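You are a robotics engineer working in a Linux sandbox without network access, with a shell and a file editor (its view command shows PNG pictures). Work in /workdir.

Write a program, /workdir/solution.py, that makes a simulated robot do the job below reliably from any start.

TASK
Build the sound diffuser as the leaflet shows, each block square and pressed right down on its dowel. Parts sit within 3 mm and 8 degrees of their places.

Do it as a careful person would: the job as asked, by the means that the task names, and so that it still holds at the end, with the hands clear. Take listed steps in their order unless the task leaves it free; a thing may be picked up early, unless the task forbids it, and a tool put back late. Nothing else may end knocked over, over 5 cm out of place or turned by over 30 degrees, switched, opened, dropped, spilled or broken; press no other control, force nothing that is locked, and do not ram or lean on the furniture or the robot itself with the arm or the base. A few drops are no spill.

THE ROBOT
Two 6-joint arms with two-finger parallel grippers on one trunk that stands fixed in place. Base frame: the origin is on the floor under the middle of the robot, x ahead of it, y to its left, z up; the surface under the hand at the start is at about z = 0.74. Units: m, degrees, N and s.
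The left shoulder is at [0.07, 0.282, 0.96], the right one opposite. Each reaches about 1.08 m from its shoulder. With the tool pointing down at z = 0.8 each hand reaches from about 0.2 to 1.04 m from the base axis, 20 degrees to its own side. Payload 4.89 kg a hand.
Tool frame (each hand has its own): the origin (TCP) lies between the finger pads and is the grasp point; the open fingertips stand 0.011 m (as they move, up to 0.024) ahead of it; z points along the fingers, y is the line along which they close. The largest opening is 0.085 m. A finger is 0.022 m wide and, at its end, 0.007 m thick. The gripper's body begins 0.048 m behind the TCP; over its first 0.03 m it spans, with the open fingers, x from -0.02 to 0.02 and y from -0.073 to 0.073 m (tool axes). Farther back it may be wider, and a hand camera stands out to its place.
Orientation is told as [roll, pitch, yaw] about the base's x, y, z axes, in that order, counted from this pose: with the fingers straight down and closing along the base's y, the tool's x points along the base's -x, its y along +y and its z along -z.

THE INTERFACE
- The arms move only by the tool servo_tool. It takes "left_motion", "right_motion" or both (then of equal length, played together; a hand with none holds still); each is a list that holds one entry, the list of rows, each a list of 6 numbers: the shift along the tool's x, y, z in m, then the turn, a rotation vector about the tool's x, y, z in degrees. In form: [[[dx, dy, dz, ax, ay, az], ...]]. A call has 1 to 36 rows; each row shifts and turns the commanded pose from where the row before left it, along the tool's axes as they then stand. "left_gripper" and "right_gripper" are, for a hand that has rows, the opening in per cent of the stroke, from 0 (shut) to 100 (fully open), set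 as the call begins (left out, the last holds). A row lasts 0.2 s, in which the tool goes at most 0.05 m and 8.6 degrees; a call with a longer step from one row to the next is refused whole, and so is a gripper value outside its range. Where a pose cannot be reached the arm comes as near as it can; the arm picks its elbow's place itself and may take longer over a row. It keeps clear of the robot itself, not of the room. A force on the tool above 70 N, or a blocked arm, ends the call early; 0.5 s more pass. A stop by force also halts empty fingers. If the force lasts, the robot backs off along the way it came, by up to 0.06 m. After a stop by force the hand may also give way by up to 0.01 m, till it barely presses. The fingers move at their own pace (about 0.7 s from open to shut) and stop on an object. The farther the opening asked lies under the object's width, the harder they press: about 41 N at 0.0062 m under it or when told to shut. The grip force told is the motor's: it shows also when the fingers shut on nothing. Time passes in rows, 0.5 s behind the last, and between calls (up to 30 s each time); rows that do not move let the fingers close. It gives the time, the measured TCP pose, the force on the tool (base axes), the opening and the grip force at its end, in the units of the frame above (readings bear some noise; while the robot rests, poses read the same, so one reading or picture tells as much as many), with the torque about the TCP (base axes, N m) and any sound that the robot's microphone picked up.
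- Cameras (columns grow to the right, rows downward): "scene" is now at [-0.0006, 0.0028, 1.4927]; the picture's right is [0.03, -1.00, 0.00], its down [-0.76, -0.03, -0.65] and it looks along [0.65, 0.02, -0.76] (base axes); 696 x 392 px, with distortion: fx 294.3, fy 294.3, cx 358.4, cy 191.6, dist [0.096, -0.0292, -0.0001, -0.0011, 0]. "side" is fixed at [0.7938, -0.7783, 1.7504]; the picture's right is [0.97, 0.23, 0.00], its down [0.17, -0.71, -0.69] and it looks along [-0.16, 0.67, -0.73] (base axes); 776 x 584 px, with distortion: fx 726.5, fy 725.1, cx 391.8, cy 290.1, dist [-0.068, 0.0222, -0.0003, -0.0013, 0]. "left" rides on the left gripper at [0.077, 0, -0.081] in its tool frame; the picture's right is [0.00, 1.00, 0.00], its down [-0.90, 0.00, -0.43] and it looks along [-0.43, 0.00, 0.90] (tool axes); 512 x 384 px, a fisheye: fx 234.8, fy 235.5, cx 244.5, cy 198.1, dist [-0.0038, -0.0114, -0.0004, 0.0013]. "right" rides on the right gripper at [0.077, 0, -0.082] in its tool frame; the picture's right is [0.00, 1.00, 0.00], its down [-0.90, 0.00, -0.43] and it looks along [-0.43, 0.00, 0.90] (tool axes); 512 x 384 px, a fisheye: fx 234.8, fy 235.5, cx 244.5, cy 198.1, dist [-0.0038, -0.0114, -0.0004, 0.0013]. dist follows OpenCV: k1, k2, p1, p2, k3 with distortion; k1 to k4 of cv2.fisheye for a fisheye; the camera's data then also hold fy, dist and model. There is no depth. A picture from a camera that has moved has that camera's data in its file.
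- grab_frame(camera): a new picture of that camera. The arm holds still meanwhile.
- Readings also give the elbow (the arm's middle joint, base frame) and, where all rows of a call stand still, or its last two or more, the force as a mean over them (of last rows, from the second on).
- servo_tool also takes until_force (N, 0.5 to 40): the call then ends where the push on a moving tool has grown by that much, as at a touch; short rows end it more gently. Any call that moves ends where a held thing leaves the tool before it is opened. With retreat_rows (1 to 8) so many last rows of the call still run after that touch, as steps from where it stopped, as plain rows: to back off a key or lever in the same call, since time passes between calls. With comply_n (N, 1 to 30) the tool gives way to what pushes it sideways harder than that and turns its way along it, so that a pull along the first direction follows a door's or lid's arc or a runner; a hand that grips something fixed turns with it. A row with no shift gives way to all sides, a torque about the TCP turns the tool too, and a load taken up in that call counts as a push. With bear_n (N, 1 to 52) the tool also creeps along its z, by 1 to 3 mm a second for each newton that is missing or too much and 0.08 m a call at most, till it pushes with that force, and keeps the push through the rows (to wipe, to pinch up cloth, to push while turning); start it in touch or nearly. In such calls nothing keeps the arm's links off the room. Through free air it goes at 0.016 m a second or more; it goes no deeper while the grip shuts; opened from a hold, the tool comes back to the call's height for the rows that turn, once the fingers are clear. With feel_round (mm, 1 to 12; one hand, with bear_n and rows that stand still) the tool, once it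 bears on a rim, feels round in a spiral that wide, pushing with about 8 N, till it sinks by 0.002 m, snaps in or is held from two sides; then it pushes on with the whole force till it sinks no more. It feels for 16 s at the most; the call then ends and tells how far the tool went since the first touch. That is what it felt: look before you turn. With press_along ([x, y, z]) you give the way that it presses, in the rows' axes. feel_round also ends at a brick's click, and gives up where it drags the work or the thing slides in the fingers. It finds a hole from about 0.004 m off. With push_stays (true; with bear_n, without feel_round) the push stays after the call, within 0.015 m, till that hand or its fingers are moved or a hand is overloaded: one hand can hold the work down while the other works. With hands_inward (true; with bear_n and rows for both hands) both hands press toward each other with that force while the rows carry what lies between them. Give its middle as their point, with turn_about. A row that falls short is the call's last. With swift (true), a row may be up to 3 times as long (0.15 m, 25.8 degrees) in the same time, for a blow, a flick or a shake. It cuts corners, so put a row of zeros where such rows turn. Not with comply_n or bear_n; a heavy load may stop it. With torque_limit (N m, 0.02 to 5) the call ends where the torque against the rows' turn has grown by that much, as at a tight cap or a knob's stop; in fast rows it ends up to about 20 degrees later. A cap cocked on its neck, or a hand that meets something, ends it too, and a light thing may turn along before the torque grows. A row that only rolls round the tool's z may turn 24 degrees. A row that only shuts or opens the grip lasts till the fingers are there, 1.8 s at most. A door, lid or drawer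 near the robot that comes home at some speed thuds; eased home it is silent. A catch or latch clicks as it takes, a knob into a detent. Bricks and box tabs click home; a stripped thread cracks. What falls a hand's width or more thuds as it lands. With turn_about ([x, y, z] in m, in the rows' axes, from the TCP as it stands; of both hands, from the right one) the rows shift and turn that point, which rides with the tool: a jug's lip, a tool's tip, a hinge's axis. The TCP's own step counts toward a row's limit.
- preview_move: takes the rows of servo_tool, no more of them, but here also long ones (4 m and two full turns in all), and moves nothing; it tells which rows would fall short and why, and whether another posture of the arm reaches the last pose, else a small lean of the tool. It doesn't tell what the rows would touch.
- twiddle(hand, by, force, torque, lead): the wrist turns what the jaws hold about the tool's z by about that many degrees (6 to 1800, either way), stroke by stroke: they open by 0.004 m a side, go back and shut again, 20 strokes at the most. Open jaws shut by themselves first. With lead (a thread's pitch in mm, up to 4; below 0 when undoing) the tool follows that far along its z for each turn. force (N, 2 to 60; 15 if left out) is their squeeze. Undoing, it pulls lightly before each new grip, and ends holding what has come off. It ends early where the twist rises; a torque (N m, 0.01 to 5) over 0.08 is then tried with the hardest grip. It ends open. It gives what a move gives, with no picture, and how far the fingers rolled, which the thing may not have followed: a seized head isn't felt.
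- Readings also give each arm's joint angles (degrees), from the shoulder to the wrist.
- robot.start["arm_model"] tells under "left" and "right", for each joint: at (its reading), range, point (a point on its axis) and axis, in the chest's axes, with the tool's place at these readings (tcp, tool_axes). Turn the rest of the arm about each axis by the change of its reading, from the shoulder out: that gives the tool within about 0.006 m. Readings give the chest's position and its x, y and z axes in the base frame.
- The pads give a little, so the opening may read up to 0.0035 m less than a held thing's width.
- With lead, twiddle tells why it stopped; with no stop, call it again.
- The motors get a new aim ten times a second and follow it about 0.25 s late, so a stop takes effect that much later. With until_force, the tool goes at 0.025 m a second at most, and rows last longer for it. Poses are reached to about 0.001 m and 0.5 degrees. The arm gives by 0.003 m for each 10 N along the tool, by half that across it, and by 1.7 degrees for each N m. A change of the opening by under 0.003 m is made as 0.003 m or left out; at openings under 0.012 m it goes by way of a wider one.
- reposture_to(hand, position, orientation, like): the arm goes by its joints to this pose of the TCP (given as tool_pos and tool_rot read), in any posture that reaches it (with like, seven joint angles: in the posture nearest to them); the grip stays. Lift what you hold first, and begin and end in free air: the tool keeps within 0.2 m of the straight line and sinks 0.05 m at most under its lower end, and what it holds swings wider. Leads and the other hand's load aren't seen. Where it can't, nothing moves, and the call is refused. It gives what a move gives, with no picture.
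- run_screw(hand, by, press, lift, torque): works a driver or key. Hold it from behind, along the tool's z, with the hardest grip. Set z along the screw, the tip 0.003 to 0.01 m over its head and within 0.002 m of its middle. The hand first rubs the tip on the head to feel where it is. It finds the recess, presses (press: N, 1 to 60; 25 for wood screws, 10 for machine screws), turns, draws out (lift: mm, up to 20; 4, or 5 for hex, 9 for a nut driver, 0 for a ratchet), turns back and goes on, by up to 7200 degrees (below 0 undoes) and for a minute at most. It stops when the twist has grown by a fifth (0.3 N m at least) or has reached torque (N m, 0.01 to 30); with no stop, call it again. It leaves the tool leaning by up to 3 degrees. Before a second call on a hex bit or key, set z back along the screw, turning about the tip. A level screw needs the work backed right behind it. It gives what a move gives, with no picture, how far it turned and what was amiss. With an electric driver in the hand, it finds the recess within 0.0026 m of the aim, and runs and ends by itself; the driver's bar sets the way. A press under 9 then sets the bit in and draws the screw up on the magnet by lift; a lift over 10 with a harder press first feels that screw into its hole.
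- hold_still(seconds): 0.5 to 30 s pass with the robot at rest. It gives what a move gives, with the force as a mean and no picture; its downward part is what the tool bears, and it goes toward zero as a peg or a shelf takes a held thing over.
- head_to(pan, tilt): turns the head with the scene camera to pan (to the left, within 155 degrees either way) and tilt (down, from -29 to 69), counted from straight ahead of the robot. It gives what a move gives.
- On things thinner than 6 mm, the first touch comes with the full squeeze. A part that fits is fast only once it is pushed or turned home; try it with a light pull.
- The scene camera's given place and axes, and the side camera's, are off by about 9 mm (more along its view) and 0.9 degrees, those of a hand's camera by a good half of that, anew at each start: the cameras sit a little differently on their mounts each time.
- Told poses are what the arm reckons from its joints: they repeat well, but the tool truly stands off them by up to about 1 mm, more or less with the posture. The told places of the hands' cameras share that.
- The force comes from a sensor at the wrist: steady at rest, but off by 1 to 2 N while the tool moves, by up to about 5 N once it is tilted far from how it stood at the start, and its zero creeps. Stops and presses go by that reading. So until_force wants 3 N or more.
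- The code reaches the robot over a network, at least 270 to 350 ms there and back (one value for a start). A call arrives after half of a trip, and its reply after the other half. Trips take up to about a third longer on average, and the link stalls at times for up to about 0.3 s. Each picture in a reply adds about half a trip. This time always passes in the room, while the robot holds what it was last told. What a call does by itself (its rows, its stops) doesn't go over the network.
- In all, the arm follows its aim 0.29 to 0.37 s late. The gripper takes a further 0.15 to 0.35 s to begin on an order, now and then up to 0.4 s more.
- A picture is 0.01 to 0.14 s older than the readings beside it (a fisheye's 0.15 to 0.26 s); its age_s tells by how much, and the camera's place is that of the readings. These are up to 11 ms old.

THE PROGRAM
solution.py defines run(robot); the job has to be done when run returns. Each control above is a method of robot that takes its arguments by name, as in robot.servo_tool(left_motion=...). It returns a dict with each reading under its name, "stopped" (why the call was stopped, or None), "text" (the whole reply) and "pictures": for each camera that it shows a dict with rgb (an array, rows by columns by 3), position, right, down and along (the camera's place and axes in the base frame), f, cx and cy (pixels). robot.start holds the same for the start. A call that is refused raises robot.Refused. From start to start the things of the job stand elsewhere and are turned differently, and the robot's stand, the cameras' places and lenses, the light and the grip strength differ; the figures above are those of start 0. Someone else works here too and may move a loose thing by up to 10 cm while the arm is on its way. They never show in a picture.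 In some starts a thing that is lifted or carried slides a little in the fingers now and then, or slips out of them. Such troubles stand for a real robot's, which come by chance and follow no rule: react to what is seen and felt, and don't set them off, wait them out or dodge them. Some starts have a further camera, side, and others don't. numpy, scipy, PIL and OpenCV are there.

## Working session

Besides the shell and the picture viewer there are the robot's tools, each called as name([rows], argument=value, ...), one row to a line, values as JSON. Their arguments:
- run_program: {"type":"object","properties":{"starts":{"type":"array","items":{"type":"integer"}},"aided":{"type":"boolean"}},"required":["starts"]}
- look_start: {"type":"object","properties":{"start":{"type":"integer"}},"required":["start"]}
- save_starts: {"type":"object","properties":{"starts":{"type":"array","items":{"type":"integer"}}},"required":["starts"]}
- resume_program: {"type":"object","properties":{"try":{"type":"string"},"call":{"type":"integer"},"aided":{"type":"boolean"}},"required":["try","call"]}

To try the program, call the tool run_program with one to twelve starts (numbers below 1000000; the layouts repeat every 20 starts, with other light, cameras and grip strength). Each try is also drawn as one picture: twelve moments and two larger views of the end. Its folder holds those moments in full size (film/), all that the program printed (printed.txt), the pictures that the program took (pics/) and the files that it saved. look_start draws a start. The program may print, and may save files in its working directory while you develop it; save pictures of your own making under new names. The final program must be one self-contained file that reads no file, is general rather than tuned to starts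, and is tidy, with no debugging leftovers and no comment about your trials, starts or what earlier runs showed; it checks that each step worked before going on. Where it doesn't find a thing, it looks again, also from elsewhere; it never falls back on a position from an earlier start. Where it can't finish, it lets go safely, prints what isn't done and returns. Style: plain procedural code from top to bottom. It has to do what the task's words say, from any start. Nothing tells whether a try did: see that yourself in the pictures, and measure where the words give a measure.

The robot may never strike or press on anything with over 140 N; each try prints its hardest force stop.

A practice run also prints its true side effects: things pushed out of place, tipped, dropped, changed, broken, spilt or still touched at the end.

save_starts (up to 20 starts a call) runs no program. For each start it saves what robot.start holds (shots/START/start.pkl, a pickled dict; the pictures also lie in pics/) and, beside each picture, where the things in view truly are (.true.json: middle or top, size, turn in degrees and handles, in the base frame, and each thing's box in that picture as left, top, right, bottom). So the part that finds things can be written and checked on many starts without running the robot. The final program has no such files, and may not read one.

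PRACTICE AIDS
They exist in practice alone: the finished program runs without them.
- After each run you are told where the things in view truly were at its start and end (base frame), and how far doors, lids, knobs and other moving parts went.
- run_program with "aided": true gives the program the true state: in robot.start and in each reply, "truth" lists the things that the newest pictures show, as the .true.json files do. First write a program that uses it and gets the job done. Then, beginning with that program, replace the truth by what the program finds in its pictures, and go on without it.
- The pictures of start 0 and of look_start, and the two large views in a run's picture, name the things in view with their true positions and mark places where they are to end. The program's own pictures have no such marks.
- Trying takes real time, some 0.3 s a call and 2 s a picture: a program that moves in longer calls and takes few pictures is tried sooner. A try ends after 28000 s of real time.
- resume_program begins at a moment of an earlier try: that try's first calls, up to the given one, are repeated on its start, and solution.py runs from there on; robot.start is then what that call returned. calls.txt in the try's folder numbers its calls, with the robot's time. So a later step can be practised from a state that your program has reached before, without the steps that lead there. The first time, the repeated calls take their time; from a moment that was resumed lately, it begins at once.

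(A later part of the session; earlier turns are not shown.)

```bash
cd /workdir; cat src/c_move.py
```

```text
# ---------------------------------------------------------------- the arms

def tool_pose(hand):
    return pose(world.reading[hand + "_tool_pos"], euler(*world.reading[hand + "_tool_rot"]) @ DOWN)


def finger_gap(hand):
    return world.reading[hand + "_finger_gap"]


def shoulder(hand):
    return np.array([0.06, 0.42 * SIDES[hand], 0.96])


def posture(hand, tool):
    """How the arm stands for a tool pose: its stretch, its heading, its last joint and its wrist as spheres."""
    wrist = tool[:3, 3] - 0.242 * tool[:3, 2]
    x, y, _ = wrist - shoulder(hand)
    heading = np.arctan2(y, x) + SIDES[hand] * np.arcsin(min(1, 0.134 / np.hypot(x, y)))
    across = np.array([-np.sin(heading), np.cos(heading), 0])
    link = unit(np.cross(tool[:3, 2], across))
    second = wrist - 0.1 * link
    first = second + SIDES[hand] * 0.127 * across
    twist = np.arctan2(np.cross(link, tool[:3, 0]) @ tool[:3, 2], -link @ tool[:3, 0])
    spheres = np.c_[[wrist, (wrist + second) / 2, second, (second + first) / 2, first], [0.06, 0.05, 0.06, 0.05, 0.06]]
    return np.linalg.norm(first - shoulder(hand)), heading, twist, spheres


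def repeats(tool, earlier, distance, angle):
    """How many of the earlier poses are much the same as this one."""
    return sum(np.less(apart(tool, old), (distance, angle)).all() for old in earlier)


def in_reach(hand, tool):
    stretch, _, twist, _ = posture(hand, tool)
    return 0.22 < stretch < REACH and abs(twist) < np.radians(170) and not repeats(tool, world.missed[hand], 0.05, 15)


def coordinates(hand, tool):
    """Place, lean and yaw of the tool, with the yaw counted the way the last joint has to go."""
    axis = np.cross(-UP, tool[:3, 2])
    lean = unit(axis) * np.arctan2(np.linalg.norm(axis), -tool[2, 2])
    rest = turn(-lean) @ tool[:3, :3] @ DOWN
    yaw = np.arctan2(rest[1, 0], rest[0, 0])
    _, heading, twist, _ = posture(hand, tool)
    return np.r_[tool[:3, 3], lean, yaw + 2 * np.pi * np.round((heading + twist - yaw) / (2 * np.pi))]


def between(hand, start, goal, step):
    """The poses from start to goal, at most step and 8 degrees apart."""
    a, b = coordinates(hand, start), coordinates(hand, goal)
    swing = np.degrees(np.linalg.norm(b[3:6] - a[3:6]) + abs(b[6] - a[6]))
    count = int(max(np.linalg.norm(b[:3] - a[:3]) / step, swing / 8)) + 1
    return [pose(v[:3], turn(v[3:6]) @ turn(UP * v[6]) @ DOWN) for v in np.linspace(a, b, count + 1)[1:]]


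def obstacles(leave_out=()):
    """The things on and round the table, as solids grown by what isn't known about them."""
    back, left = world.walls
    fixed = (((back + 0.49, 0, 0), (0.5, 2, 2)), ((0, left + 0.49, 0), (2, 0.5, 2)),
             ((0.2, -1.03, 0), (0.4, 0.5, 0.12)), ((0.6, -1.08, 0), (0.45, 0.5, 0.27)))
    solids = [box_planes(world.board @ pose(middle), half) for middle, half in fixed]
    solids.append(leaflet_planes() - [0, 0, 0, 0.003])
    return np.array(solids + [box_planes(block.pose, half_size(block))
                              for block in world.blocks if block not in leave_out])


def ground():
    """The table, the board, its dowels and its brackets as solids."""
    boxes = (((0, 0, -BOARD_THICKNESS - 0.5), (2, 2, 0.5)), ((-0.006, 0, -0.02), (0.094, 0.088, 0.02)),
             ((0, 0, -0.024), (0.011, 0.11, 0.02)),
             *((cell_middle(cell), (0.0045, 0.0045, DOWEL)) for cell in world.open_cells))
    return np.array([box_planes(world.board @ pose(middle), half) for middle, half in boxes])


def clearance(hand, tool, gap, solids, load=None):
    """The least distance from the hand, the wrist and a load (a block, and its pose in the tool frame) to the solids."""
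    local = np.vstack([hand_spheres(gap), [*CAMERA_PLACE, 0.03], [0.045, 0, -0.105, 0.025]])
    if load is not None:
        points = to_base(load[1], body_points(load[0], (3, 3, 5)))
        local = np.vstack([local, np.c_[points, np.zeros(len(points))]])
    spheres = np.vstack([np.c_[to_base(tool, local[:, :3]), local[:, 3]], posture(hand, tool)[3]])
    return (distances(spheres[:, :3], solids).min(1) - spheres[:, 3]).min()


def move(hand, way, gap=None, step=0.04, **options):
    """Takes the tool through the poses of the way. Tells whether the robot stopped it early."""
    poses = [world.aims[hand]]
    for goal in way:
        poses += between(hand, poses[-1], goal, step)
    poses.append(poses[-1])
    if gap is not None:
        options[hand + "_gripper"] = 100 * gap / STROKE
    for first in range(0, len(poses) - 1, 36):
        part = np.array(poses[first:first + 37])
        changes = np.linalg.inv(part[:-1]) @ part[1:]
        rows = np.c_[changes[:, :3, 3], Rotation.from_matrix(changes[:, :3, :3]).as_rotvec(degrees=True)]
        world.reading = world.robot.servo_tool(**{hand + "_motion": [rows.tolist()]}, **options)
        keep_track(hand, part[-1])
        if world.reading["stopped"]:
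            return True
    return False


def keep_track(hand, aim):
    """Notes the pose that the arm now aims at, what was heard and where the held block is."""
    tool, stopped = tool_pose(hand), world.reading["stopped"]
    if stopped:
        aim = raised(aim, tool[2, 3] - aim[2, 3])
    distance, angle = apart(aim, tool)
    pressing = not stopped and np.linalg.norm(world.reading[hand + "_force"]) > 8
    world.aims[hand] = aim if pressing or (distance < 0.003 and angle < 1.2) else tool
    world.sounds += world.reading["text"]
    if world.held is not None and world.holder == hand:
        world.held.pose = tool @ world.seat
        if finger_gap(hand) < 0.028:
            world.blocks.remove(world.held)
            world.held = None
            raise Setback("a block slipped out of the fingers")


def move_freely(hand, way, **options):
    """A move that is to touch nothing and to arrive."""
    for part in (way, way[-1:]):
        if move(hand, part, **options):
            raise Setback("the arm was stopped")
        if apart(tool_pose(hand), way[-1])[0] < 0.003:
            return
    if apart(tool_pose(hand), way[-1])[0] > 0.01:
        world.missed[hand].append(way[-1])
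        raise Setback("the arm fell short")


def line_up(hand, tool, heights, point):
    """Comes down over a tool pose by way of the heights, making good by how much a point of the tool stands off.

    Returns the pose to aim at for the rest of the way.
    """
    for height in heights:
        miss = to_base(tool_pose(hand), point) - to_base(world.aims[hand], point)
        aim = pose(-miss * [1, 1, 0]) @ tool
        move_freely(hand, [raised(aim, height)], step=0.01)
    return aim


def route(hand, start, goal, gap):
    """The shortest of a few up-and-over ways that keeps well clear of things, else the clearest."""
    solids = np.vstack([obstacles([world.held]), ground()])
    load = None if world.held is None else (world.held, world.seat)
    ends = [min(clearance(hand, end, gap, solids, load) - 0.002, 0.025) for end in (start, goal)]
    top = max(start[2, 3], goal[2, 3], 0 if load else world.board[2, 3] + 0.15)
    ways = [[pose(np.r_[end[:2, 3] - pull * unit(end[:2, 3] - shoulder(hand)[:2]), top + lift], end[:3, :3])
             for end, pull in zip((start, goal), pulls)] + [goal]
            for lift, *pulls in sorted(product((0, 0.025, 0.05, 0.08, 0.12, 0.17, 0.23), (0, 0.04, 0.1), (0, 0.04, 0.1)), key=sum)]
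    best, fallback = -0.02, None
    for way in ways:
        lack = 0
        for a, b, wanted in zip([start] + way, way, (ends[0], 0.025, ends[1])):
            for tool in between(hand, a, b, 0.025):
                room = clearance(hand, tool, gap, solids, load)
                if room < min(0.001, *ends) or posture(hand, tool)[0] > max(REACH + 0.005, posture(hand, start)[0]):
                    lack = -1
                lack = min(lack, room - wanted)
                if lack <= best:
                    break
            if lack <= best:
                break
        if lack > best:
            best, fallback = lack, way
        if best == 0:
            break
    if fallback is None:
        raise Setback("no clear way")
    return [tool for tool, last in zip(fallback, [start] + fallback) if tool is goal or abs(tool - last).max() > 0.002]


def park(hand):
    spot = pose(to_base(world.board, (-0.2, 0.22, 0.3)) if hand == "left" else (0.42, -0.42, 1.05), DOWN)
    if np.linalg.norm(tool_pose(hand)[:3, 3] - spot[:3, 3]) > 0.02:
        move_freely(hand, route(hand, tool_pose(hand), spot, finger_gap(hand)))


def travel(hand, goal, gap=None):
    """Takes a hand to a pose in free air, with the other one out of its way."""
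    park("right" if hand == "left" else "left")
    move_freely(hand, route(hand, tool_pose(hand), goal, max(gap or 0, finger_gap(hand))), gap=gap)


def take_picture(hand):
    picture = world.robot.grab_frame(camera=hand)["pictures"][hand]
    return make_view(picture, hand, tool_pose(hand), finger_gap(hand))


def look(hand):
    view = take_picture(hand)
    classify(view)
    hide_leaflet(view)
    hide_walls(view)
    return view


def viewpoint(hand, target, distance, angles):
    """A tool pose that shows the target clear of the fingers, leaning as far as reach and walls ask."""
    sight = CAMERA_PLACE + distance * np.array([-0.225, 0, 0.974])
    solids = np.vstack([obstacles(), ground()])
    for lean, away in product(np.radians(range(0, 46, 6)), (shoulder(hand) - target, [0, -SIDES[hand], 0])):
        axes = turn(lean * unit(np.cross(UP, away))) @ euler(*angles) @ DOWN
        tool = pose(target - axes @ sight, axes)
        if in_reach(hand, tool) and clearance(hand, tool, STROKE, solids) > 0.03:
            return tool
    return None


def visit(hand, stations):
    """Pictures from those stations (x and y from the board's middle, distance, tool angles) that can be reached."""
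    views = []
    for x, y, distance, *angles in stations:
        tool = viewpoint(hand, to_base(world.board, (x, y, 0)), distance, angles)
        if tool is not None:
            travel(hand, tool, STROKE)
            views.append(take_picture(hand))
    return views


# ---------------------------------------------------------------- looking the table over

BOARD_STATIONS = {
    "left": ((0, 0, 0.42, 0, 8, 0), (0, 0, 0.23, 0, 0, -90), (0, 0, 0.23, 0, 0, 0), (0, 0, 0.23, 0, 0, 90),
             (0, 0, 0.25, 0, 28, 0), (0, 0, 0.25, -22, 0, 0)),
    "right": ((0, 0, 0.36, 0, 0, 0), (0, 0, 0.28, 0, 0, 0), (0, 0, 0.28, 0, 0, 80))}
TABLE_STATIONS = {
    "left": ((0.14, 0.28, 0.34, 0, 8, 0), (0.04, 0.36, 0.32, 0, 0, 40), (-0.14, 0.22, 0.34, 0, 0, 0), (-0.12, -0.08, 0.34, 0, 0, 0)),
    "right": ((0.14, -0.28, 0.34, 0, 8, 0), (0.04, -0.36, 0.32, 0, 0, -40), (-0.14, -0.26, 0.34, 0, 0, 0))}


def get_bearings():
    """Finds the board, calibrates both hand cameras on it and finds the leaflet and the walls."""
    pictures = world.robot.start["pictures"]
    views = [make_view(pictures["scene"])] + [make_view(pictures[hand], hand, tool_pose(hand)) for hand in SIDES]
    for pan in (20, -20, 0):
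        score, world.board = max(map(spot_board, views), key=lambda match: match[0])
        world.leaflet = world.board @ pose((0.11, 0, -BOARD_THICKNESS))
        views = visit("left", BOARD_STATIONS["left"]) if score > 0.5 else []
        if len(views) > 3 and calibrate(views, (None, 4, 2, 1.5)):
            break
        world.mounts["left"] = np.zeros(6)
        world.reading = world.robot.head_to(pan=pan, tilt=50)
        views = views[:1] + [make_view(world.robot.grab_frame(camera="scene")["pictures"]["scene"])]
    else:
        raise Setback("the board wasn't found")
    learn_table_tint(views)
    find_surroundings(views)
    views += visit("left", TABLE_STATIONS["left"])
    calibrate(views, (3, 2, 1.5))
    rights = visit("right", BOARD_STATIONS["right"])
    if not (rights and calibrate(rights, (None, 4, 2, 1.5))):
        world.mounts["right"] = np.zeros(6)
    rights += visit("right", TABLE_STATIONS["right"])
    calibrate(rights, (3, 2, 1.5))
    learn_table_tint(rights)
    return views + rights


def find_surroundings(views):
    for view in views:
        classify(view)
    if not find_leaflet(views):
        raise Setback("the leaflet wasn't found")
    for view in views:
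        hide_leaflet(view)
    find_walls(views)
    for view in views:
        hide_walls(view)


def survey():
    """Looks the whole table over afresh."""
    views = visit("left", BOARD_STATIONS["left"][:1] + TABLE_STATIONS["left"])
    return views + visit("right", BOARD_STATIONS["right"][:1] + TABLE_STATIONS["right"])


def look_round(block):
    """Slanting pictures of a block from as many sides as a hand can reach."""
    x, y, _ = to_local(world.board, block.pose[:3, 3])
    distance = 0.21 + top_of(block) - world.board[2, 3]
    slants = ((0, 30, 0), (-30, 0, 0), (0, -22, 0), (30, 0, 0), (0, -15, 90), (0, -15, -90))
    return visit("left" if y > -0.12 else "right", [(x, y, distance, *angles) for angles in slants])


def take_stock(views):
    """Finds everything in the views; looks again, from elsewhere, where a block is missing or lies oddly."""
    inspected = []
    for yaw in (60, -60, None):
        find_surroundings(views)
        find_blocks(views)
        odd = [block for block in loose_blocks() if (block.mark < 1.55 or not rests_on_table(block))
               and not any(apart(block.pose, frame)[0] < 0.03 for frame in inspected)]
        if yaw is None or not (odd or any(map(missing, range(4)))):
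            break
        for block in odd[:3]:
            inspected.append(block.pose)
            views = views + look_round(block)
        if any(map(missing, range(4))):
            for hand, spots in (("left", ((0.18, 0.3), (-0.1, 0.3), (0, 0), (-0.25, 0))),
                                ("right", ((0.18, -0.3), (-0.1, -0.3)))):
                views = views + visit(hand, [(x, y, 0.3, 0, 0, yaw) for x, y in spots])


def check_scene(view):
    """Makes sure that the loose blocks near the hand still show where they were."""
    for block in loose_blocks():
        if rests_on_table(block) and apart(block.pose, view.tool)[0] < 0.25:
            share, count = colour_share(block, [view])
            if count > 32 and share < 0.3:
                raise Setback(f"one of the {NAMES[block.colour]} blocks isn't where it was")
```

```bash
cd /workdir; sed -n 1,330p src/b_see.py
```

```text
# ---------------------------------------------------------------- pictures

def camera_pose(view, mount=None):
    if view.hand is None:
        return view.tool
    mount = world.mounts[view.hand] if mount is None else mount
    return nudged(view.tool @ pose(CAMERA_PLACE, CAMERA_AXES), mount)


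def project(view, points, camera=None):
    local = to_local(camera_pose(view) if camera is None else camera, points)
    lens, k = view.lens, view.lens["dist"]
    radius = np.hypot(local[..., 0], local[..., 1]) + 1e-12
    if lens["model"] == "fisheye":
        angle = np.minimum(np.arctan2(radius, local[..., 2]), 1.7)
        bent = angle * np.polyval([k[3], k[2], k[1], k[0], 1], angle ** 2)
    else:
        slope = np.minimum(radius / np.maximum(local[..., 2], 1e-3), 1.6)
        bent = slope * np.polyval([k[4], k[1], k[0], 1], slope ** 2)
    return local[..., :2] * (bent / radius)[..., None] * [lens["f"], lens["fy"]] + [lens["cx"], lens["cy"]]


def sample(image, pixels, how=cv2.INTER_LINEAR, outside=0):
    count = pixels.size // 2
    grid = np.zeros((count // 256 + 1, 256, 2), np.float32)
    grid.ravel()[:pixels.size] = pixels.ravel()
    values = cv2.remap(image, grid, None, how, borderValue=outside).reshape(-1, *image.shape[2:])
    return values[:count].reshape(pixels.shape[:-1] + image.shape[2:])


def labels_at(view, points):
    return sample(view.labels, project(view, points), cv2.INTER_NEAREST, HIDDEN)


def make_view(picture, hand=None, tool=None, gap=STROKE):
    """A picture with its tints: the logs of red and of blue over green."""
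    if hand is None:
        tool = pose(picture["position"], np.array([picture[k] for k in ("right", "down", "along")]).T)
    rgb = picture["rgb"].astype(np.float32)
    logs = np.log(cv2.GaussianBlur(rgb, (0, 0), 1.0) + 4)
    lens = {k: picture[k] for k in ("f", "fy", "cx", "cy", "dist", "model")}
    view = SimpleNamespace(hand=hand, tool=tool, gap=gap, lens=lens, rgb=rgb, logs=logs,
                           tints=logs[..., ::2] - logs[..., 1:2])
    mask_hand(view)
    return view


def mask_hand(view):
    """Marks the pixels inside the lens's circle (lit), and those of them that the gripper leaves free."""
    rows, columns = np.indices(view.rgb.shape[:2])
    lens = view.lens
    view.lit = np.uint8((np.hypot(columns - lens["cx"], rows - lens["cy"]) < 1.05 * lens["f"]) | (view.hand is None))
    view.free = view.lit.copy()
    if view.hand is not None:
        spheres = hand_spheres(view.gap)
        centres = to_base(view.tool, spheres[:, :3])
        ranges = np.linalg.norm(centres - camera_pose(view)[:3, 3], axis=1)
        for pixel, size in zip(project(view, centres), lens["f"] * (spheres[:, 3] + 0.002) / ranges):
            cv2.circle(view.free, tuple(int(v) for v in pixel), int(size), 0, -1)


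def table_points(x_range, y_range, step):
    """A grid on the table, given in the board's axes."""
    return to_base(world.board, lattice(np.arange(*x_range, step), np.arange(*y_range, step), [-BOARD_THICKNESS]))


def learn_table_tint(views):
    points = table_points((-0.3, 0.1), (-0.4, 0.4), 0.008)
    tints = []
    for view in views:
        pixels = project(view, points)
        tints.append(sample(view.tints, pixels)[sample(view.free, pixels, cv2.INTER_NEAREST) > 0])
    world.tints[views[0].hand] = np.median(np.vstack(tints), axis=0)


def classify(view):
    """Gives each pixel a share in each block colour and a label, going by its tint against the table's."""
    mask_hand(view)
    red, blue = np.moveaxis(view.tints - world.tints[view.hand], -1, 0)
    margins = (np.minimum(-0.25 - blue, 0.28 - red) / 0.12, (red - 0.28) / 0.14, (-0.27 - red) / 0.2,
               np.minimum((blue - 0.5 * red - 0.105) / 0.08, (red + 0.27) / 0.1))
    view.shares = np.clip(np.stack(margins) + 0.5, 0, 1).astype(np.float32)
    view.labels = np.where(view.shares.max(0) > 0.5, view.shares.argmax(0), BARE).astype(np.uint8)
    view.labels[view.free == 0] = HIDDEN


# ---------------------------------------------------------------- the board and the cameras

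def spot_board(view):
    """Score and pose of the best match of a reddish plate with a black strip."""
    step, span = 0.003, 38
    points = lattice(np.arange(0.25, 1.15, step), np.arange(-0.6, 0.75, step), [TABLE_HEIGHT + BOARD_THICKNESS])
    pixels = project(view, points)
    seen = sample(view.free, pixels, cv2.INTER_NEAREST) > 0
    if seen.mean() < 0.05:
        return 0.0, np.eye(4)
    red = sample(view.tints, pixels)[..., 0]
    red = np.clip(red - np.median(red[seen]), -0.25, 0.25) * seen
    light = sample(view.logs, pixels).mean(-1)
    light = np.clip(light - cv2.GaussianBlur(light, (0, 0), 6), -0.6, 0.3) * seen
    patch = step * lattice(np.arange(-span, span + 1), np.arange(-span, span + 1), [0])
    matches = []
    for yaw in range(-18, 19, 3):
        x, y, _ = np.moveaxis(patch @ euler(yaw=yaw), -1, 0)
        strip = (abs(x + 0.091) < 0.006) & (abs(y) < 0.035)
        around = (abs(x + 0.091) < 0.02) & (abs(y) < 0.06)
        plate = (abs(x + 0.006) < 0.094) & (abs(y) < 0.088) & ~strip
        score = (cv2.matchTemplate(red, np.float32(plate), cv2.TM_CCOEFF_NORMED)
                 + cv2.matchTemplate(light, np.float32(around / around.sum() - strip / strip.sum()), cv2.TM_CCORR))
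        i, j = np.unravel_index(score.argmax(), score.shape)
        matches.append((score[i, j], pose(points[i + span, j + span], euler(yaw=yaw))))
    return max(matches, key=lambda match: match[0])


def match_grid(view):
    """Four points of the board and their pixels, from a search for its whole grid."""
    step, span, slack = 0.001, 105, 30
    axis = step * np.arange(-span - slack, span + slack + 1)
    flat = lattice(axis, axis, [0])
    light = np.log(sample(view.rgb[..., :2].mean(-1), project(view, to_base(world.board, flat))) + 5)
    sharp = cv2.GaussianBlur(light, (0, 0), 0.8)
    layers = [np.clip(cv2.GaussianBlur(light, (0, 0), sigmaX=a, sigmaY=b) - sharp, -limit, limit)
              for a, b, limit in ((0.8, 3, 0.08), (3, 0.8, 0.08), (8, 8, 0.3))]
    corners = lattice([-0.06, 0.06], [-0.06, 0.06], [0]).reshape(-1, 3)
    best = -np.inf
    for yaw, scale in product(np.arange(-3, 3.1, 1.5), np.arange(0.92, 1.09, 0.02)):
        x, y, _ = np.moveaxis(flat[slack:-slack, slack:-slack] @ euler(yaw=yaw) / scale, -1, 0)
        inside = (abs(x) < 0.083) & (abs(y) < 0.083)
        masks = [inside * np.exp(-0.5 * (((v + PITCH / 2) % PITCH - PITCH / 2) / step) ** 2) for v in (x, y)]
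        masks.append((abs(x + 0.091) < 0.006) & (abs(y) < 0.035))
        score = sum(weight * cv2.matchTemplate(layer, np.float32(mask / mask.sum()), cv2.TM_CCORR)
                    for layer, mask, weight in zip(layers, masks, (1, 1, 0.3)))
        if score.max() > best:
            best, (i, j) = score.max(), np.unravel_index(score.argmax(), score.shape)
            found = corners @ euler(yaw=yaw).T * scale + [(i - slack) * step, (j - slack) * step, 0]
    pixels = project(view, to_base(world.board, found))
    return np.tile(corners, (2, 1)), np.tile(pixels, (2, 1)), 0.5 * np.repeat(np.eye(2), 4, 0)


def cross_sections(view, frame, middles, alongs, offsets):
    """Pixels across short pieces of line, with each piece's middle pixel and normal."""
    pixels = project(view, to_base(frame, middles[:, None] + alongs[:, None] * np.linspace(-1, 1, 9)[:, None]))
    normals = unit(pixels[:, -1] - pixels[:, 0])[:, ::-1] * [-1, 1]
    return pixels[:, :, None] + normals[:, None, None] * offsets[:, None], pixels[:, 4], normals


def peaks(strength, offsets, window):
    """Offset and height of each row's best peak, or a height of nought."""
    left, middle, right = strength[:, :-2], strength[:, 1:-1], strength[:, 2:]
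    heights = np.where((middle >= left) & (middle >= right) & (abs(offsets[1:-1]) <= window), middle, 0)
    best = np.arange(len(heights)), (heights * np.exp(-0.7 * (offsets[1:-1] / window) ** 2)).argmax(1)
    between = 0.5 * (left - right) / np.minimum(left - 2 * middle + right, -1e-9)
    return offsets[1:-1][best[1]] + np.clip(between[best], -1, 1) * (offsets[1] - offsets[0]), heights[best]


def trace_grid(view, window):
    """Points on the board's grid lines, their pixels and weighted normals."""
    lines = lattice(PITCH * np.arange(-2, 3), PITCH * np.arange(-1.75, 2, 0.5), [0]).reshape(-1, 3)
    middles = np.vstack([lines, lines[:, [1, 0, 2]]])
    alongs = np.repeat([[0, 0.009, 0], [0.009, 0, 0]], len(lines), 0)
    offsets = np.arange(-7, 7.01, 0.25)
    pixels, centres, normals = cross_sections(view, world.board, middles, alongs, offsets)
    light = sample(view.rgb[..., :2].mean(-1), pixels).mean(1)
    ridge = 16 * gaussian_filter1d(light / (light.mean(1, keepdims=True) + 3), 4, axis=1, order=2)
    shift, height = peaks(ridge, offsets, window)
    good = (height > 0.008) & (height < 0.12) & (sample(view.free, centres, cv2.INTER_NEAREST) > 0)
    weights = np.clip(height / 0.025, 0.3, 1)[:, None]
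    return middles[good], (centres + normals * shift[:, None])[good], (normals * weights)[good]


def calibrate(views, windows):
    """Fits a camera's seat on its hand to the board's grid, and with the left one the board's pose as well.

    A window of None searches for the whole grid. Tells whether the lines agree in the end.
    """
    hand, first = views[0].hand, world.board
    spread = np.r_[0.006, 0.006, 0.012, [0.01] * 3, np.array([0.02, 0.02, 0.001, 0, 0, 0.1]) * (hand == "left")]
    guess = np.r_[world.mounts[hand] / spread[:6], np.zeros(6)]

    def misses(x):
        mount, change = np.split(x * spread, 2)
        board = nudged(first, change)
        return np.concatenate([((project(view, to_base(board, points), camera_pose(view, mount)) - pixels)
                                * normals).sum(1) for view, (points, pixels, normals) in zip(views, marks)])

    def softened(errors, window):
        return np.sign(errors) * np.sqrt(np.log1p(errors ** 2) if window else 2 * np.hypot(1, errors) - 2)

    for window in windows:
        marks = [trace_grid(view, window) if window else match_grid(view) for view in views]
        guess = least_squares(lambda x: np.r_[softened(misses(x) / 0.3, window), x], guess).x
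        mount, change = np.split(guess * spread, 2)
        world.mounts[hand], world.board = mount, nudged(first, change)
    return (abs(misses(guess)) < 0.25).sum() > 20 * len(views)


# ---------------------------------------------------------------- what is on the table

def mean_step(views, inner, outer, layer):
    """By how much a layer of the pictures rises from the inner points to the outer, over the last axis."""
    total = count = 0
    for view in views:
        pixels = [project(view, points) for points in (inner, outer)]
        low, high = (sample(layer(view), spots) for spots in pixels)
        seen = np.all([sample(view.labels, spots, cv2.INTER_NEAREST, HIDDEN) != HIDDEN for spots in pixels], axis=0)
        total, count = total + (np.clip(high - low, -0.2, 0.2) * seen).sum(-1), count + seen.sum(-1)
    return total / (count + 20)


def find_walls(views):
    """Where the wood gives way to the grey of a wall, behind the board and to its left."""
    for axis, points in enumerate((table_points((0.2, 0.7), (-0.5, 0.5), 0.004),
                                   table_points((-0.35, 0.3), (0.2, 0.7), 0.004).swapaxes(0, 1))):
        rise = mean_step(views, points[:-4], points[4:], lambda view: view.tints[..., 1])
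        world.walls[axis] = 0.208 + 0.004 * rise.argmax() if rise.max() > 0.08 else 0.7


def find_leaflet(views):
    """Finds the leaflet by the line where its white front meets the table, then by its side edges."""
    step = 0.003
    points = table_points((0.05, 0.45), (-0.6, 0.6), step)
    paper = mean_step(views, (points - [0.005, 0, 0])[..., None, :], (points + [0.005, 0, 0])[..., None, :],
                      lambda view: view.logs[..., 2] + view.tints[..., 1])
    paper = np.float32(paper / (paper.max() + 1e-9))
    patch = step * lattice(np.arange(-35, 36), np.arange(-72, 73), [0])
    matches = []
    for yaw in np.arange(-24, 24.1, 0.75):
        x, y, _ = np.moveaxis(patch @ euler(yaw=yaw), -1, 0)
        foot = (abs(x) < 0.005) & (abs(y) < LEAFLET_WIDTH / 2)
        score = cv2.filter2D(paper, -1, np.float32(foot / foot.sum()), borderType=cv2.BORDER_CONSTANT)
        place = points[np.unravel_index(score.argmax(), score.shape)]
        matches.append((score.max(), pose(place, world.board[:3, :3] @ euler(yaw=yaw))))
    score, frame = max(matches, key=lambda match: match[0])
    shifts = np.arange(-0.12, 0.12, 0.002)
    face = shifts[:, None, None] * [0, 1, 0] + np.linspace(0.02, 0.6, 40)[:, None] * LEAFLET_TOP
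    edges = [to_base(frame, np.hstack([face + [0, width, 0], face - [0, width, 0]]))
             for width in (LEAFLET_WIDTH / 2 + 0.004, LEAFLET_WIDTH / 2 - 0.004)]
    rise = mean_step(views, *edges, lambda view: view.logs[..., 2] + view.tints[..., 1])
    world.leaflet = frame @ pose((0, shifts[rise.argmax()], 0))
    return score > 0.3 and rise.max() > 0.05


def outline(view, frame, corners):
    """The pixels inside a flat polygon."""
    rim = np.vstack([np.linspace(a, b, 30) for a, b in zip(corners, np.roll(corners, -1, 0))])
    mask = np.zeros_like(view.labels)
    return cv2.fillPoly(mask, [np.round(project(view, to_base(frame, rim))).astype(np.int32)], 1)


def hide_leaflet(view):
    """Drops the labels on the leaflet, whose print has the blocks' colours."""
    side = np.array([0, LEAFLET_WIDTH / 2, 0])
    mask = sum(outline(view, world.leaflet, np.array([foot - side, foot + side, LEAFLET_TOP + side, LEAFLET_TOP - side]))
               for foot in (np.zeros(3), np.array([LEAFLET_DEPTH, 0, 0])))
    view.labels[cv2.dilate(mask, np.ones((9, 9))) > 0] = HIDDEN


def hide_walls(view):
    back, left = world.walls - 0.006
    corners = np.array([[x, y, -BOARD_THICKNESS] for x, y in ((-0.45, -0.55), (back, -0.55), (back, left), (-0.45, left))])
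    view.labels[(outline(view, world.board, corners) == 0) & (view.labels >= GREY)] = HIDDEN


def screens(block):
    """The solids that may hide a block from a camera."""
    return np.array([leaflet_planes()] + [box_planes(other.pose, half_size(other) + 0.001)
                                          for other in world.blocks if other is not block])


def trace_edges(view, block, window, solids):
    """Points on a block's edges, the pixels where they show and weighted normals; also how many should show."""
    half, eye = half_size(block), camera_pose(view)[:3, 3]
    facing = to_local(block.pose, eye)
    middles, alongs, outer = [], [], []
    for axis, first, second in product(range(3), (-1, 1), (-1, 1)):
        a, b = (axis + 1) % 3, (axis + 2) % 3
        faces = int(facing[a] * first > half[a]) + int(facing[b] * second > half[b])
        pieces = int(half[axis] / 0.006)
        for place in np.linspace(-1, 1, 2 * pieces + 1)[1::2] * (half[axis] - 0.002) if faces else ():
            middles.append(np.roll([place, first * half[a], second * half[b]], axis))
            alongs.append(np.roll([(half[axis] - 0.002) / pieces, 0, 0], axis))
            outer.append(faces == 1)
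    middles, alongs, outer = np.array(middles), np.array(alongs), np.array(outer)
    offsets = np.arange(-window - 4, window + 4.01, 0.5)
    pixels, centres, normals = cross_sections(view, block.pose, middles, alongs, offsets)
    colours = sample(view.rgb, pixels).mean(1)
    slope = np.linalg.norm(gaussian_filter1d(colours, 1.6, axis=1, order=1), axis=2)
    slope /= np.linalg.norm(colours, axis=2).mean(1, keepdims=True) + 10
    share = sample(view.shares[block.colour], pixels).mean(1)
    before, after = np.roll(share, 5, 1), np.roll(share, -5, 1)
    outward = np.sign(((centres - project(view, block.pose[:3, 3])) * normals).sum(1))[:, None]
    fitting = np.where(outer[:, None], 0.15 + np.maximum(outward * (before - after), 0), np.minimum(before, after))
    shift, height = peaks(slope * gaussian_filter1d(fitting, 3, axis=1), offsets, window)
    usable = view.lit if block is world.held else view.free
    visible = (sample(usable, centres, cv2.INTER_NEAREST) > 0) & ~screened(eye, to_base(block.pose, middles), solids)
    good = visible & (height > 0.004)
    weights = np.clip(height / 0.03, 0.2, 1)[:, None]
    swell = np.where(outer, outward[:, 0], 0) * weights[:, 0]
    return (middles[good], (centres + normals * shift[:, None])[good], (normals * weights)[good], swell[good],
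            visible.sum())


def fit_edges(block, views, axes, spread, windows=(4, 2.5, 1.5)):
    """Moves a block onto its edges in the views; spread tells how freely along and about the axes.

    Returns the share of its visible edges that lie where the pictures have one.
    """
    solids, pivot = screens(block), pose(block.pose[:3, 3], axes)
    seat, cameras = np.linalg.inv(pivot) @ block.pose, [camera_pose(view) for view in views]
    spread, guess = np.r_[spread, 0.3], np.zeros(7)

    def misses(x):
        frame = nudged(pivot, x * spread) @ seat
        return np.concatenate([((project(view, to_base(frame, points), camera) - pixels) * normals).sum(1)
                               + swell * x[6] * spread[6]
                               for view, camera, (points, pixels, normals, swell, _) in zip(views, cameras, marks)])

    for window in windows:
        marks = [trace_edges(view, block, window, solids) for view in views]
        start = misses(guess)
        slopes = np.array([misses(guess + 0.01 * step) - start for step in np.eye(7)]).T / 0.01
        change = np.zeros(7)
        for _ in range(8):
            weighted = slopes.T / (0.4 ** 2 + ((start + slopes @ change) * 2 / window) ** 2)
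            change = -np.linalg.solve(weighted @ slopes + np.eye(7), weighted @ start + guess)
        guess += change
        block.pose = nudged(pivot, guess * spread) @ seat
    weights = np.concatenate([np.linalg.norm(mark[2], axis=1) for mark in marks])
    return (abs(misses(guess)) < 0.8 * weights).sum() / (sum(mark[4] for mark in marks) + 1)
```

```bash
cd /workdir; sed -n 331,560p src/b_see.py; cat dev/hooks.py; cat dev/lg.sh; ls runs | tail -20
```

```text
def colour_share(block, views):
    """How much of a block's visible body has its colour, and on how many samples that rests."""
    points = to_base(block.pose, body_points(block, (4, 4, 4), -0.003))
    solids = screens(block)
    labels = np.concatenate([labels_at(view, points)[~screened(camera_pose(view)[:3, 3], points, solids)]
                             for view in views])
    count = (labels != HIDDEN).sum()
    return (labels == block.colour).sum() / max(count, 1), count


def weigh_hole(block, views):
    """Adds what the views show of the two end faces to the block's record of dark spots."""
    angles = np.linspace(0, 2 * np.pi, 16, endpoint=False)
    ring = np.c_[np.cos(angles), np.sin(angles), 0 * angles]
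    solids = screens(block)
    for view, end in product(views, (0, 1)):
        face = block.pose @ pose(UP * (2 * end - 1) * half_size(block)[2], euler(roll=180 * (1 - end)))
        eye = camera_pose(view)[:3, 3]
        sight = to_local(face, eye)
        breadth = 0.008 * view.lens["f"] * sight[2] / (sight @ sight)
        points = to_base(face, ring * np.array([0.002, 0.010])[:, None, None])
        if breadth < 2.5 or sight[2] < 0.3 * np.linalg.norm(sight) or screened(eye, points[1], solids).any():
            continue
        pixels = project(view, points)
        if sample(view.free, pixels, cv2.INTER_NEAREST).all():
            spot, rim = np.log(sample(view.rgb.sum(-1), pixels) + 10)
            block.spots[end].append((breadth, np.percentile(rim, 30) - spot.mean()))


def hole_side(block):
    """1 where the hole is known to be at the block's foot, -1 at its head, else 0."""
    dark, sure = [], []
    for spots in block.spots:
        breadth, depth = np.array(spots + [(1.0, 0.0)]).T
        dark.append(np.average(depth, weights=breadth ** 2))
        sure.append(breadth.max() > 6)
    if max(dark) > 0.1 and max(dark) > 3 * min(dark):
        return 1 if dark[0] > dark[1] else -1
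    if all(sure) and abs(dark[0] - dark[1]) > 0.03:
        return 1 if dark[0] > dark[1] else -1
    return 0


RESTING = (0.005, 0.005, 0.0003, 0.002, 0.002, 0.2)
TUMBLED = (0.004, 0.004, 0.004, 0.15, 0.15, 0.15)
STEP = 0.004
LEVELS = np.array([0.008, 0.022, 0.033, 0.048, 0.062, 0.074, 0.087, 0.099])


def resting_matches(colour, evidence, ground):
    """The best place for a standing and for a lying block in a grid of evidence, with their scores."""
    patch = STEP * lattice(np.arange(-15, 16), np.arange(-15, 16), [0])
    best = []
    for lying, height, reach in ((0, LENGTHS[colour], HALF), (1, 2 * HALF, LENGTHS[colour] / 2)):
        layer, matches = evidence[LEVELS < height].mean(0), []
        for yaw in range(0, 90 + 90 * lying, 6):
            x, y, _ = np.moveaxis(abs(patch @ euler(yaw=yaw)), -1, 0)
            plan = np.clip((reach - x) / STEP + 0.5, 0, 1) * np.clip((HALF - y) / STEP + 0.5, 0, 1)
            score = cv2.filter2D(layer, -1, np.float32(plan / plan.sum()))
            place = ground[np.unravel_index(score.argmax(), score.shape)] + UP * height / 2
            matches.append((score.max(), pose(place, world.board[:3, :3] @ euler(0, 90 * lying, yaw))))
        best.append(max(matches, key=lambda match: match[0]))
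    return best


def missing(colour):
    return sum(row.count(colour) for row in PLAN) - sum(block.colour == colour for block in world.blocks)


def choose_pose(block, rivals, views, spread):
    """Fits a block from each of the rival poses and keeps the best, with its mark of 2 at the most."""
    fits = []
    for block.pose in rivals:
        fits.append((fit_edges(block, views, np.eye(3), spread) + colour_share(block, views)[0], block.pose))
    block.mark, block.pose = max(fits, key=lambda fit: fit[0])
    return [frame for _, frame in fits]


def rock(block, views, angles):
    """Tries for a better fit with the block tipped by the angles about each of its axes."""
    swings = [np.zeros(3), *np.radians(np.vstack([angle * np.eye(3) for angle in angles]))]
    for _ in range(3):
        choose_pose(block, [block.pose @ pose(axes=turn(swing)) for swing in swings], views, TUMBLED)


def find_resting(views):
    """Explains the coloured pixels by blocks that stand or lie on the table, the clearest first."""
    ground = table_points((-0.42, world.walls[0]), (-0.52, world.walls[1]), STEP)
    cells = ground + UP * LEVELS[:, None, None, None]
    labels = np.array([labels_at(view, cells) for view in views])
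    votes = [(labels == label).sum(0) for label in range(HIDDEN)]
    evidence = np.float32((np.array(votes[:BARE]) - 2 * votes[BARE]) / (sum(votes) + 1))
    likely = evidence.max(0) > 0

    def rule_out(frame, half):
        inside = likely.copy()
        inside[likely] = distances(cells[likely], box_planes(frame, half)[None])[:, 0] < 0.001
        evidence[:, inside] = -1

    rule_out(world.board, (0.1, 0.088, 0.1))
    options = {colour: resting_matches(colour, evidence[colour], ground) for colour in range(4) if missing(colour)}
    rivals = {}
    while options:
        colour = max(options, key=lambda c: max(score for score, _ in options[c]))
        matches = options.pop(colour)
        best = max(score for score, _ in matches)
        if best < 0.1:
            break
        block = Block(colour, np.eye(4))
        rivals[block] = choose_pose(block, [frame for score, frame in matches if score > best - 0.25], views, RESTING)
        world.blocks.append(block)
        rule_out(block.pose, half_size(block))
        if missing(colour):
            options[colour] = resting_matches(colour, evidence[colour], ground)
    for block, frames in rivals.items():
        choose_pose(block, frames, views, RESTING)
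        if 1.3 < block.mark < 1.7:
            flat = block.mark, block.pose
            rock(block, views, (-8, 8))
            if block.mark < flat[0] + 0.1:
                block.mark, block.pose = flat


def unexplained(view):
    """A view's labels, less the pixels that the known blocks account for."""
    labels = view.labels.copy()
    for block in world.blocks:
        hull = cv2.convexHull(np.int32(project(view, to_base(block.pose, body_points(block, (3, 3, 5), 0.003)))))
        covered = cv2.fillConvexPoly(np.zeros_like(labels), hull, 1) > 0
        labels[covered & np.isin(labels, (block.colour, BARE))] = HIDDEN
    return labels


def room_for(colour, cells, views):
    """For each cell of a grid, the evidence from -2 to 1 that an unknown block of the colour fills it."""
    pixels = [project(view, cells) for view in views]
    labels = np.array([sample(view.labels, spots, cv2.INTER_NEAREST, HIDDEN) for view, spots in zip(views, pixels)])
    hits = sum(sample(unexplained(view), spots, cv2.INTER_NEAREST, HIDDEN) == colour
               for view, spots in zip(views, pixels))
    likely = (hits > 0) & (cells[..., 2] > world.board[2, 3] - BOARD_THICKNESS)
    solids = np.vstack([screens(None), [box_planes(world.board @ pose(-0.02 * UP), (0.088, 0.088, 0.02))]])
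    misses = sum((seen[likely] != colour) & (seen[likely] != HIDDEN)
                 & ~screened(camera_pose(view)[:3, 3], cells[likely], solids) for view, seen in zip(views, labels))
    evidence = np.full(hits.shape, -1.0)
    evidence[likely] = np.where(distances(cells[likely], solids).min(1) < -0.003, -2,
                                (hits[likely] - 2 * misses) / (hits[likely] + misses + 2))
    return evidence


def find_tumbled(colour, views):
    """The best guess at a block of the colour that lies anyhow, on the board or on other blocks."""
    block, random = Block(colour, np.eye(4)), np.random.default_rng(len(views))
    cells = table_points((-0.42, world.walls[0]), (-0.52, world.walls[1]), 0.01)
    cells = cells + UP * np.arange(0.005, 0.2, 0.01)[:, None, None, None]
    evidence = gaussian_filter(np.maximum(room_for(colour, cells, views), 0), 1.2)
    middle = cells[np.unravel_index(evidence.argmax(), evidence.shape)]
    axis = STEP * np.arange(-26, 27)
    evidence = gaussian_filter(room_for(colour, middle + lattice(axis, axis, axis), views), 0.6)
    points, count = body_points(block, (4, 4, 7), -0.002), 1500
    places, turns = random.normal(0, 0.012, (count, 3)), Rotation.from_quat(random.normal(size=(count, 4)))
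    scores = np.full(count, -np.inf)
    for reach in 0.012 * 0.97 ** np.arange(90):
        new_places = places + random.normal(0, reach / 2, places.shape)
        new_turns = Rotation.from_rotvec(random.normal(0, 18 * reach, places.shape)) * turns
        spots = points @ new_turns.as_matrix().swapaxes(1, 2) + new_places[:, None]
        new_scores = map_coordinates(evidence, ((spots - axis[0]) / STEP).T, order=1, cval=-1).mean(0)
        better = new_scores > scores
        places[better], turns[better], scores[better] = new_places[better], new_turns[better], new_scores[better]
        keep = np.argsort(-scores)[:max(16, int(0.93 * len(scores)))]
        places, turns, scores = places[keep], turns[keep], scores[keep]
    rivals = [pose(middle + place, axes) for place, axes in zip(places, turns.as_matrix())]
    choose_pose(block, rivals, views, TUMBLED)
    rock(block, views, (-15, 15, 45, 90))
    if block.pose[2, 2] < 0:
        block.pose = block.pose @ pose(axes=euler(roll=180))
    return block


def find_blocks(views):
    """Finds the loose blocks afresh: first those that rest on the table, then any that have tumbled."""
    staged = [block for block in loose_blocks() if block.staged]
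    world.blocks = [block for block in world.blocks if block.placed]
    find_resting(views)
    doubtful = [block for block in loose_blocks() if block.mark < 1.55]
    world.blocks = [block for block in world.blocks if block not in doubtful]
    for colour in range(4):
        for _ in range(missing(colour)):
            block = find_tumbled(colour, views)
            for rival in doubtful:
                if rival.colour == colour and apart(rival.pose, block.pose)[0] < 0.02 and rival.mark > block.mark - 0.1:
                    block = rival
            if block.mark < 0.9:
                break
            world.blocks.append(block)
    for block in loose_blocks():
        weigh_hole(block, views)
        block.staged = any(apart(old.pose, block.pose)[0] < 0.005 for old in staged)


def measure_hold(view):
    """Fits the held block to a picture, trying ever farther from where it was gripped. Returns the fit's mark."""
    block, axes = world.held, view.tool[:3, :3]
    pads = view.tool @ pose(UP * 0.014)
    seat = np.linalg.inv(pads) @ block.pose
    down = unit(-axes[2] * [1, 0, 1])
    snug, slid, askew = ((x, 0.0003, z, 0.003, pitch, 0.003)
                         for x, z, pitch in ((0.0007, 0.0007, 0.007), (0.001, 0.003, 0.01), (0.003, 0.003, 0.04)))
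    slides = [(0.03 + drop / 0.5, down * drop, 0) for drop in np.arange(0, 0.021, 0.003)]
    twists = [(0.08 + np.hypot(x, z) / 0.3 + abs(pitch) / 300, (x, 0, z), pitch) for x, z, pitch in
              product(np.arange(-0.01, 0.011, 0.005), np.arange(-0.024, 0.019, 0.006), range(-30, 31, 6))]
    best = -1, block.pose
    for starts, spread, windows, enough in (([(0, (0, 0, 0), 0)], snug, (3, 2, 1.5), 1.85),
                                            (slides, slid, (5, 3, 1.5), 1.75), (twists, askew, (7, 3, 1.5), 0)):
        for cost, shift, pitch in starts:
            block.pose = pads @ pose(shift, euler(pitch=pitch)) @ seat
            share = colour_share(block, [view])[0]
            if share + 1.2 - cost > best[0]:
                mark = fit_edges(block, [view], axes, spread, windows) + colour_share(block, [view])[0]
                mark -= cost * (1 if mark > 1.78 else 2)
                best = max(best, (mark, block.pose), key=lambda fit: fit[0])
        if best[0] > enough:
            break
    block.pose = best[1]
    return best[0]

# ======== development hooks ========
import pickle, time, traceback, copy
np.set_printoptions(precision=1, suppress=True, linewidth=200)
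_L=open('log.txt','w'); _meta=[]; _T0=time.time(); _n=[0]; _truth=[None]; _worst=[]
def log(*a): print(*a,file=_L,flush=True)
def _rpy(t): return Rotation.from_matrix(t[:3,:3]@DOWN).as_euler('xyz',degrees=True)
def _err(b):
    if not _truth[0]: return ''
    ts=[t for t in _truth[0] if t['name'].startswith(NAMES[b.colour]+' diff')]
    if not ts: return ''
    t=min(ts,key=lambda t:np.linalg.norm(np.array(t['centre'])-b.pose[:3,3]))
    return 'err %s (yaw %s tilt %s)'%((b.pose[:3,3]-t['centre'])*1000,t['yaw'],t['tilt'])
class _Proxy:
    def __init__(s,r): s.r=r; s.start=r.start; s.Refused=r.Refused
    def __getattr__(s,k):
        def f(**kw):
            r=getattr(s.r,k)(**kw); _n[0]+=1
            if k=='grab_frame':
                _truth[0]=r.get('truth'); h=kw['camera']; p=r['pictures'][h]
                _meta.append(dict(n=_n[0],hand=h,tool=tool_pose(h) if h in SIDES else None,gap=finger_gap(h) if h in SIDES else 0,truth=_truth[0],
                   jpg=cv2.imencode('.png',p['rgb'])[1],lens={a:b for a,b in p.items() if a!='rgb'},
                   blocks=[(b.colour,b.pose.copy(),b.placed,b is world.held) for b in world.blocks],
                   world={a:copy.deepcopy(getattr(world,a,None)) for a in ('board','mounts','tints','leaflet','walls')}))
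                log(' ',_n[0],'pic',len(_meta)-1,h)
            elif k=='servo_tool':
                h='left' if 'left_motion' in kw else 'right'
                extra=[l for l in r['text'].split('\n') if l and not l.startswith(('left','right','time','chest','head','stopped'))]
                log(' ',_n[0],h[0],len(kw[h+'_motion'][0]),{a[-5:]:round(b) for a,b in kw.items() if 'motion' not in a} or '',np.array(r[h+'_tool_pos'])*1000,np.array(r[h+'_tool_rot']),'F',np.array(r[h+'_force']),'g%.1f'%(r[h+'_finger_gap']*1000),(r['stopped'] or '')[:70],extra or '','t%.0f/%.0f'%(r['time'],time.time()-_T0))
            return r
        return f
def _wrap(name,after):
    g=globals()[name]
    def f(*a,**k):
        r=g(*a,**k); after(r,*a,**k); return r
    globals()[name]=f
def _pre(name,before):
    g=globals()[name]
    def f(*a,**k):
        before(*a,**k); return g(*a,**k)
    globals()[name]=f
_wrap('calibrate',lambda r,v,s:log('CAL',v[0].hand,len(v),r,world.board[:3,3]*1000,'yaw %.2f'%np.degrees(world.board[1,0]),world.mounts[v[0].hand]*1000))
_wrap('find_surroundings',lambda r,v:log('SUR',len(v),world.walls*1000,to_local(world.board,world.leaflet[:3,3])*1000))
_wrap('find_blocks',lambda r,v:log('BLOCKS',len(world.blocks),*['\n    %s %s up%.2f h%d %.2f %s'%(NAMES[b.colour],b.pose[:3,3]*1000,b.pose[2,2],hole_side(b),b.mark,_err(b)) for b in world.blocks if not b.placed]))
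_pre('pick',lambda h,b,t,g:log('PICK',h,NAMES[b.colour],b.pose[:3,3]*1000,'up%.2f'%b.pose[2,2],'staged' if b.staged else '',_rpy(t),g))
_pre('insert',lambda c:log('INSERT',c))
_wrap('fill',lambda r,b,c:log('FILLED',c))
_pre('set_down',lambda h,a:log('SETDOWN',a))
_pre('press_home',lambda *a:log('PRESS_HOME'))
_wrap('find_hole',lambda r,b:log('HOLE',hole_side(b),[np.array(s).T.round(2).tolist() for s in b.spots]))
_fe=fit_edges
def fit_edges(b,v,*a):
    p=b.pose.copy(); r=_fe(b,v,*a)
    if len(v)==1 and b is not world.held:
        d=np.linalg.inv(v[0].tool); log('    fit %.2f'%r,'share %.2f'%colour_share(b,v)[0],'moved',(d@b.pose-d@p)[:3,3]*1000,Rotation.from_matrix((d@b.pose)[:3,:3]@(d@p)[:3,:3].T).as_rotvec(degrees=True),_err(b))
    return r
_wrap('measure_hold',lambda r,v:log('    mark %.2f'%r,'slid',(np.linalg.inv(v.tool)@world.held.pose-world.seat)[:3,3]*1000,'%.1f'%apart(v.tool@world.seat,world.held.pose)[1]))
_wrap('line_up',lambda r,h,t,hs,p:log('    lined',(to_base(tool_pose(h),p)-to_base(t,p))[:2]*1000,'corr',(r-t)[:2,3]*1000))
_wrap('check_hold',lambda r,h:log('    HOLD',r,world.seat[:3,3]*1000,world.seat[:3,2]*57.3,_err(world.held)))
_pre('check_scene',lambda v:log('    scene',sorted([(round(float(s),2),NAMES[b.colour][0],int(c)) for b in loose_blocks() if np.linalg.norm(b.pose[:3,3]-v.tool[:3,3])<.25 for s,c in [colour_share(b,[v])] if c>32])[:2]))
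_S=Setback
class Setback(_S):
    def __init__(s,m): log('SETBACK',m); super().__init__(m)
_run=run
def run(robot):
    try: _run(_Proxy(robot))
    except Exception: log(traceback.format_exc()); print(traceback.format_exc()[-600:])
    finally:
        pickle.dump(_meta,open('meta.pkl','wb')); print('calls',_n[0],'pics',len(_meta),'real',round(time.time()-_T0))
#!/bin/bash
# lg.sh run pattern before after [nth]
f=/workdir/runs/$1/log.txt; n=$(grep -nE "$2" $f | sed -n "${5:-1}p" | cut -d: -f1)
sed -n "$((n-$3)),$((n+$4))p" $f | sed -E 's/stopped in row ([0-9]+) \((left|right) hand\): the force on the tool changed by as mu?c?h? ?/STOP\1 /; s/ +/ /g' | cut -c1-${W:-190}
008_start0
008_start13
008_start15
008_start5
009_start0
009_start13
009_start15
009_start5
010_start10
010_start2
010_start3
010_start4
010_start6
010_start7
010_start8
010_start9
011_start12
011_start14
011_start16
011_start19
```

```bash
cd /workdir; grep -nE "SETBACK|PICK|FILLED|DROP" runs/011_start12/log.txt | cut -c1-150 | awk '/fingers met|fell short/{c=1} {print}' | grep -n -B3 -A1 -E "fingers met|fell short" | cut -c1-160 | head -70
```

```text
66-1281:DROP 2 grey [676.7 157.1 859.4]
67-1285:SETBACK a block slipped out of the fingers
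68-1318:PICK left grey [760.  280.  792.3] up1.00  [-0.  -0.1 30.7] 0.06
69:1333:SETBACK the arm fell short
70-1390:PICK left grey [657.3 165.2 839.7] up0.39  [-34.9   0.   -2. ] 0.06
71:1399:SETBACK the fingers met something on the way down
72-1446:PICK left grey [657.6 165.1 839.8] up0.38  [-36.5  -9.7   5.1] 0.06
73:1455:SETBACK the fingers met something on the way down
74-1503:PICK left grey [658.4 164.9 839.5] up0.38  [-34.1  10.   -8.6] 0.06
75:1512:SETBACK the fingers met something on the way down
76-1559:PICK left grey [659.3 164.7 839.2] up0.38  [-35.6  19.9 -15. ] 0.06
77:1568:SETBACK the fingers met something on the way down
78-1625:PICK left grey [660.3 164.4 838.7] up0.39  [ 33.3 -10.1 172.2] 0.06
79:1635:SETBACK the fingers met something on the way down
80-1683:PICK left grey [660.8 164.3 838.4] up0.39  [ 35.3 -20.  165.4] 0.06
81:1693:SETBACK the fingers met something on the way down
82-1741:PICK left grey [661.3 164.  838.3] up0.39  [  35.7   19.9 -167.4] 0.06
83:1750:SETBACK the fingers met something on the way down
84-1797:PICK left grey [662.3 163.8 838. ] up0.38  [-23.4   0.   -1.2] 0.06
85:1806:SETBACK the fingers met something on the way down
86-1853:PICK left grey [662.8 163.6 837.7] up0.38  [-44.8   0.   -1.3] 0.06
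87:1862:SETBACK the fingers met something on the way down
88-1910:PICK left grey [663.4 163.3 837.5] up0.38  [-46.4  -9.7   5.6] 0.06
89:1919:SETBACK the fingers met something on the way down
90-1968:PICK left grey [664.2 163.4 837.1] up0.39  [-23.1  10.1  -7.4] 0.06
```

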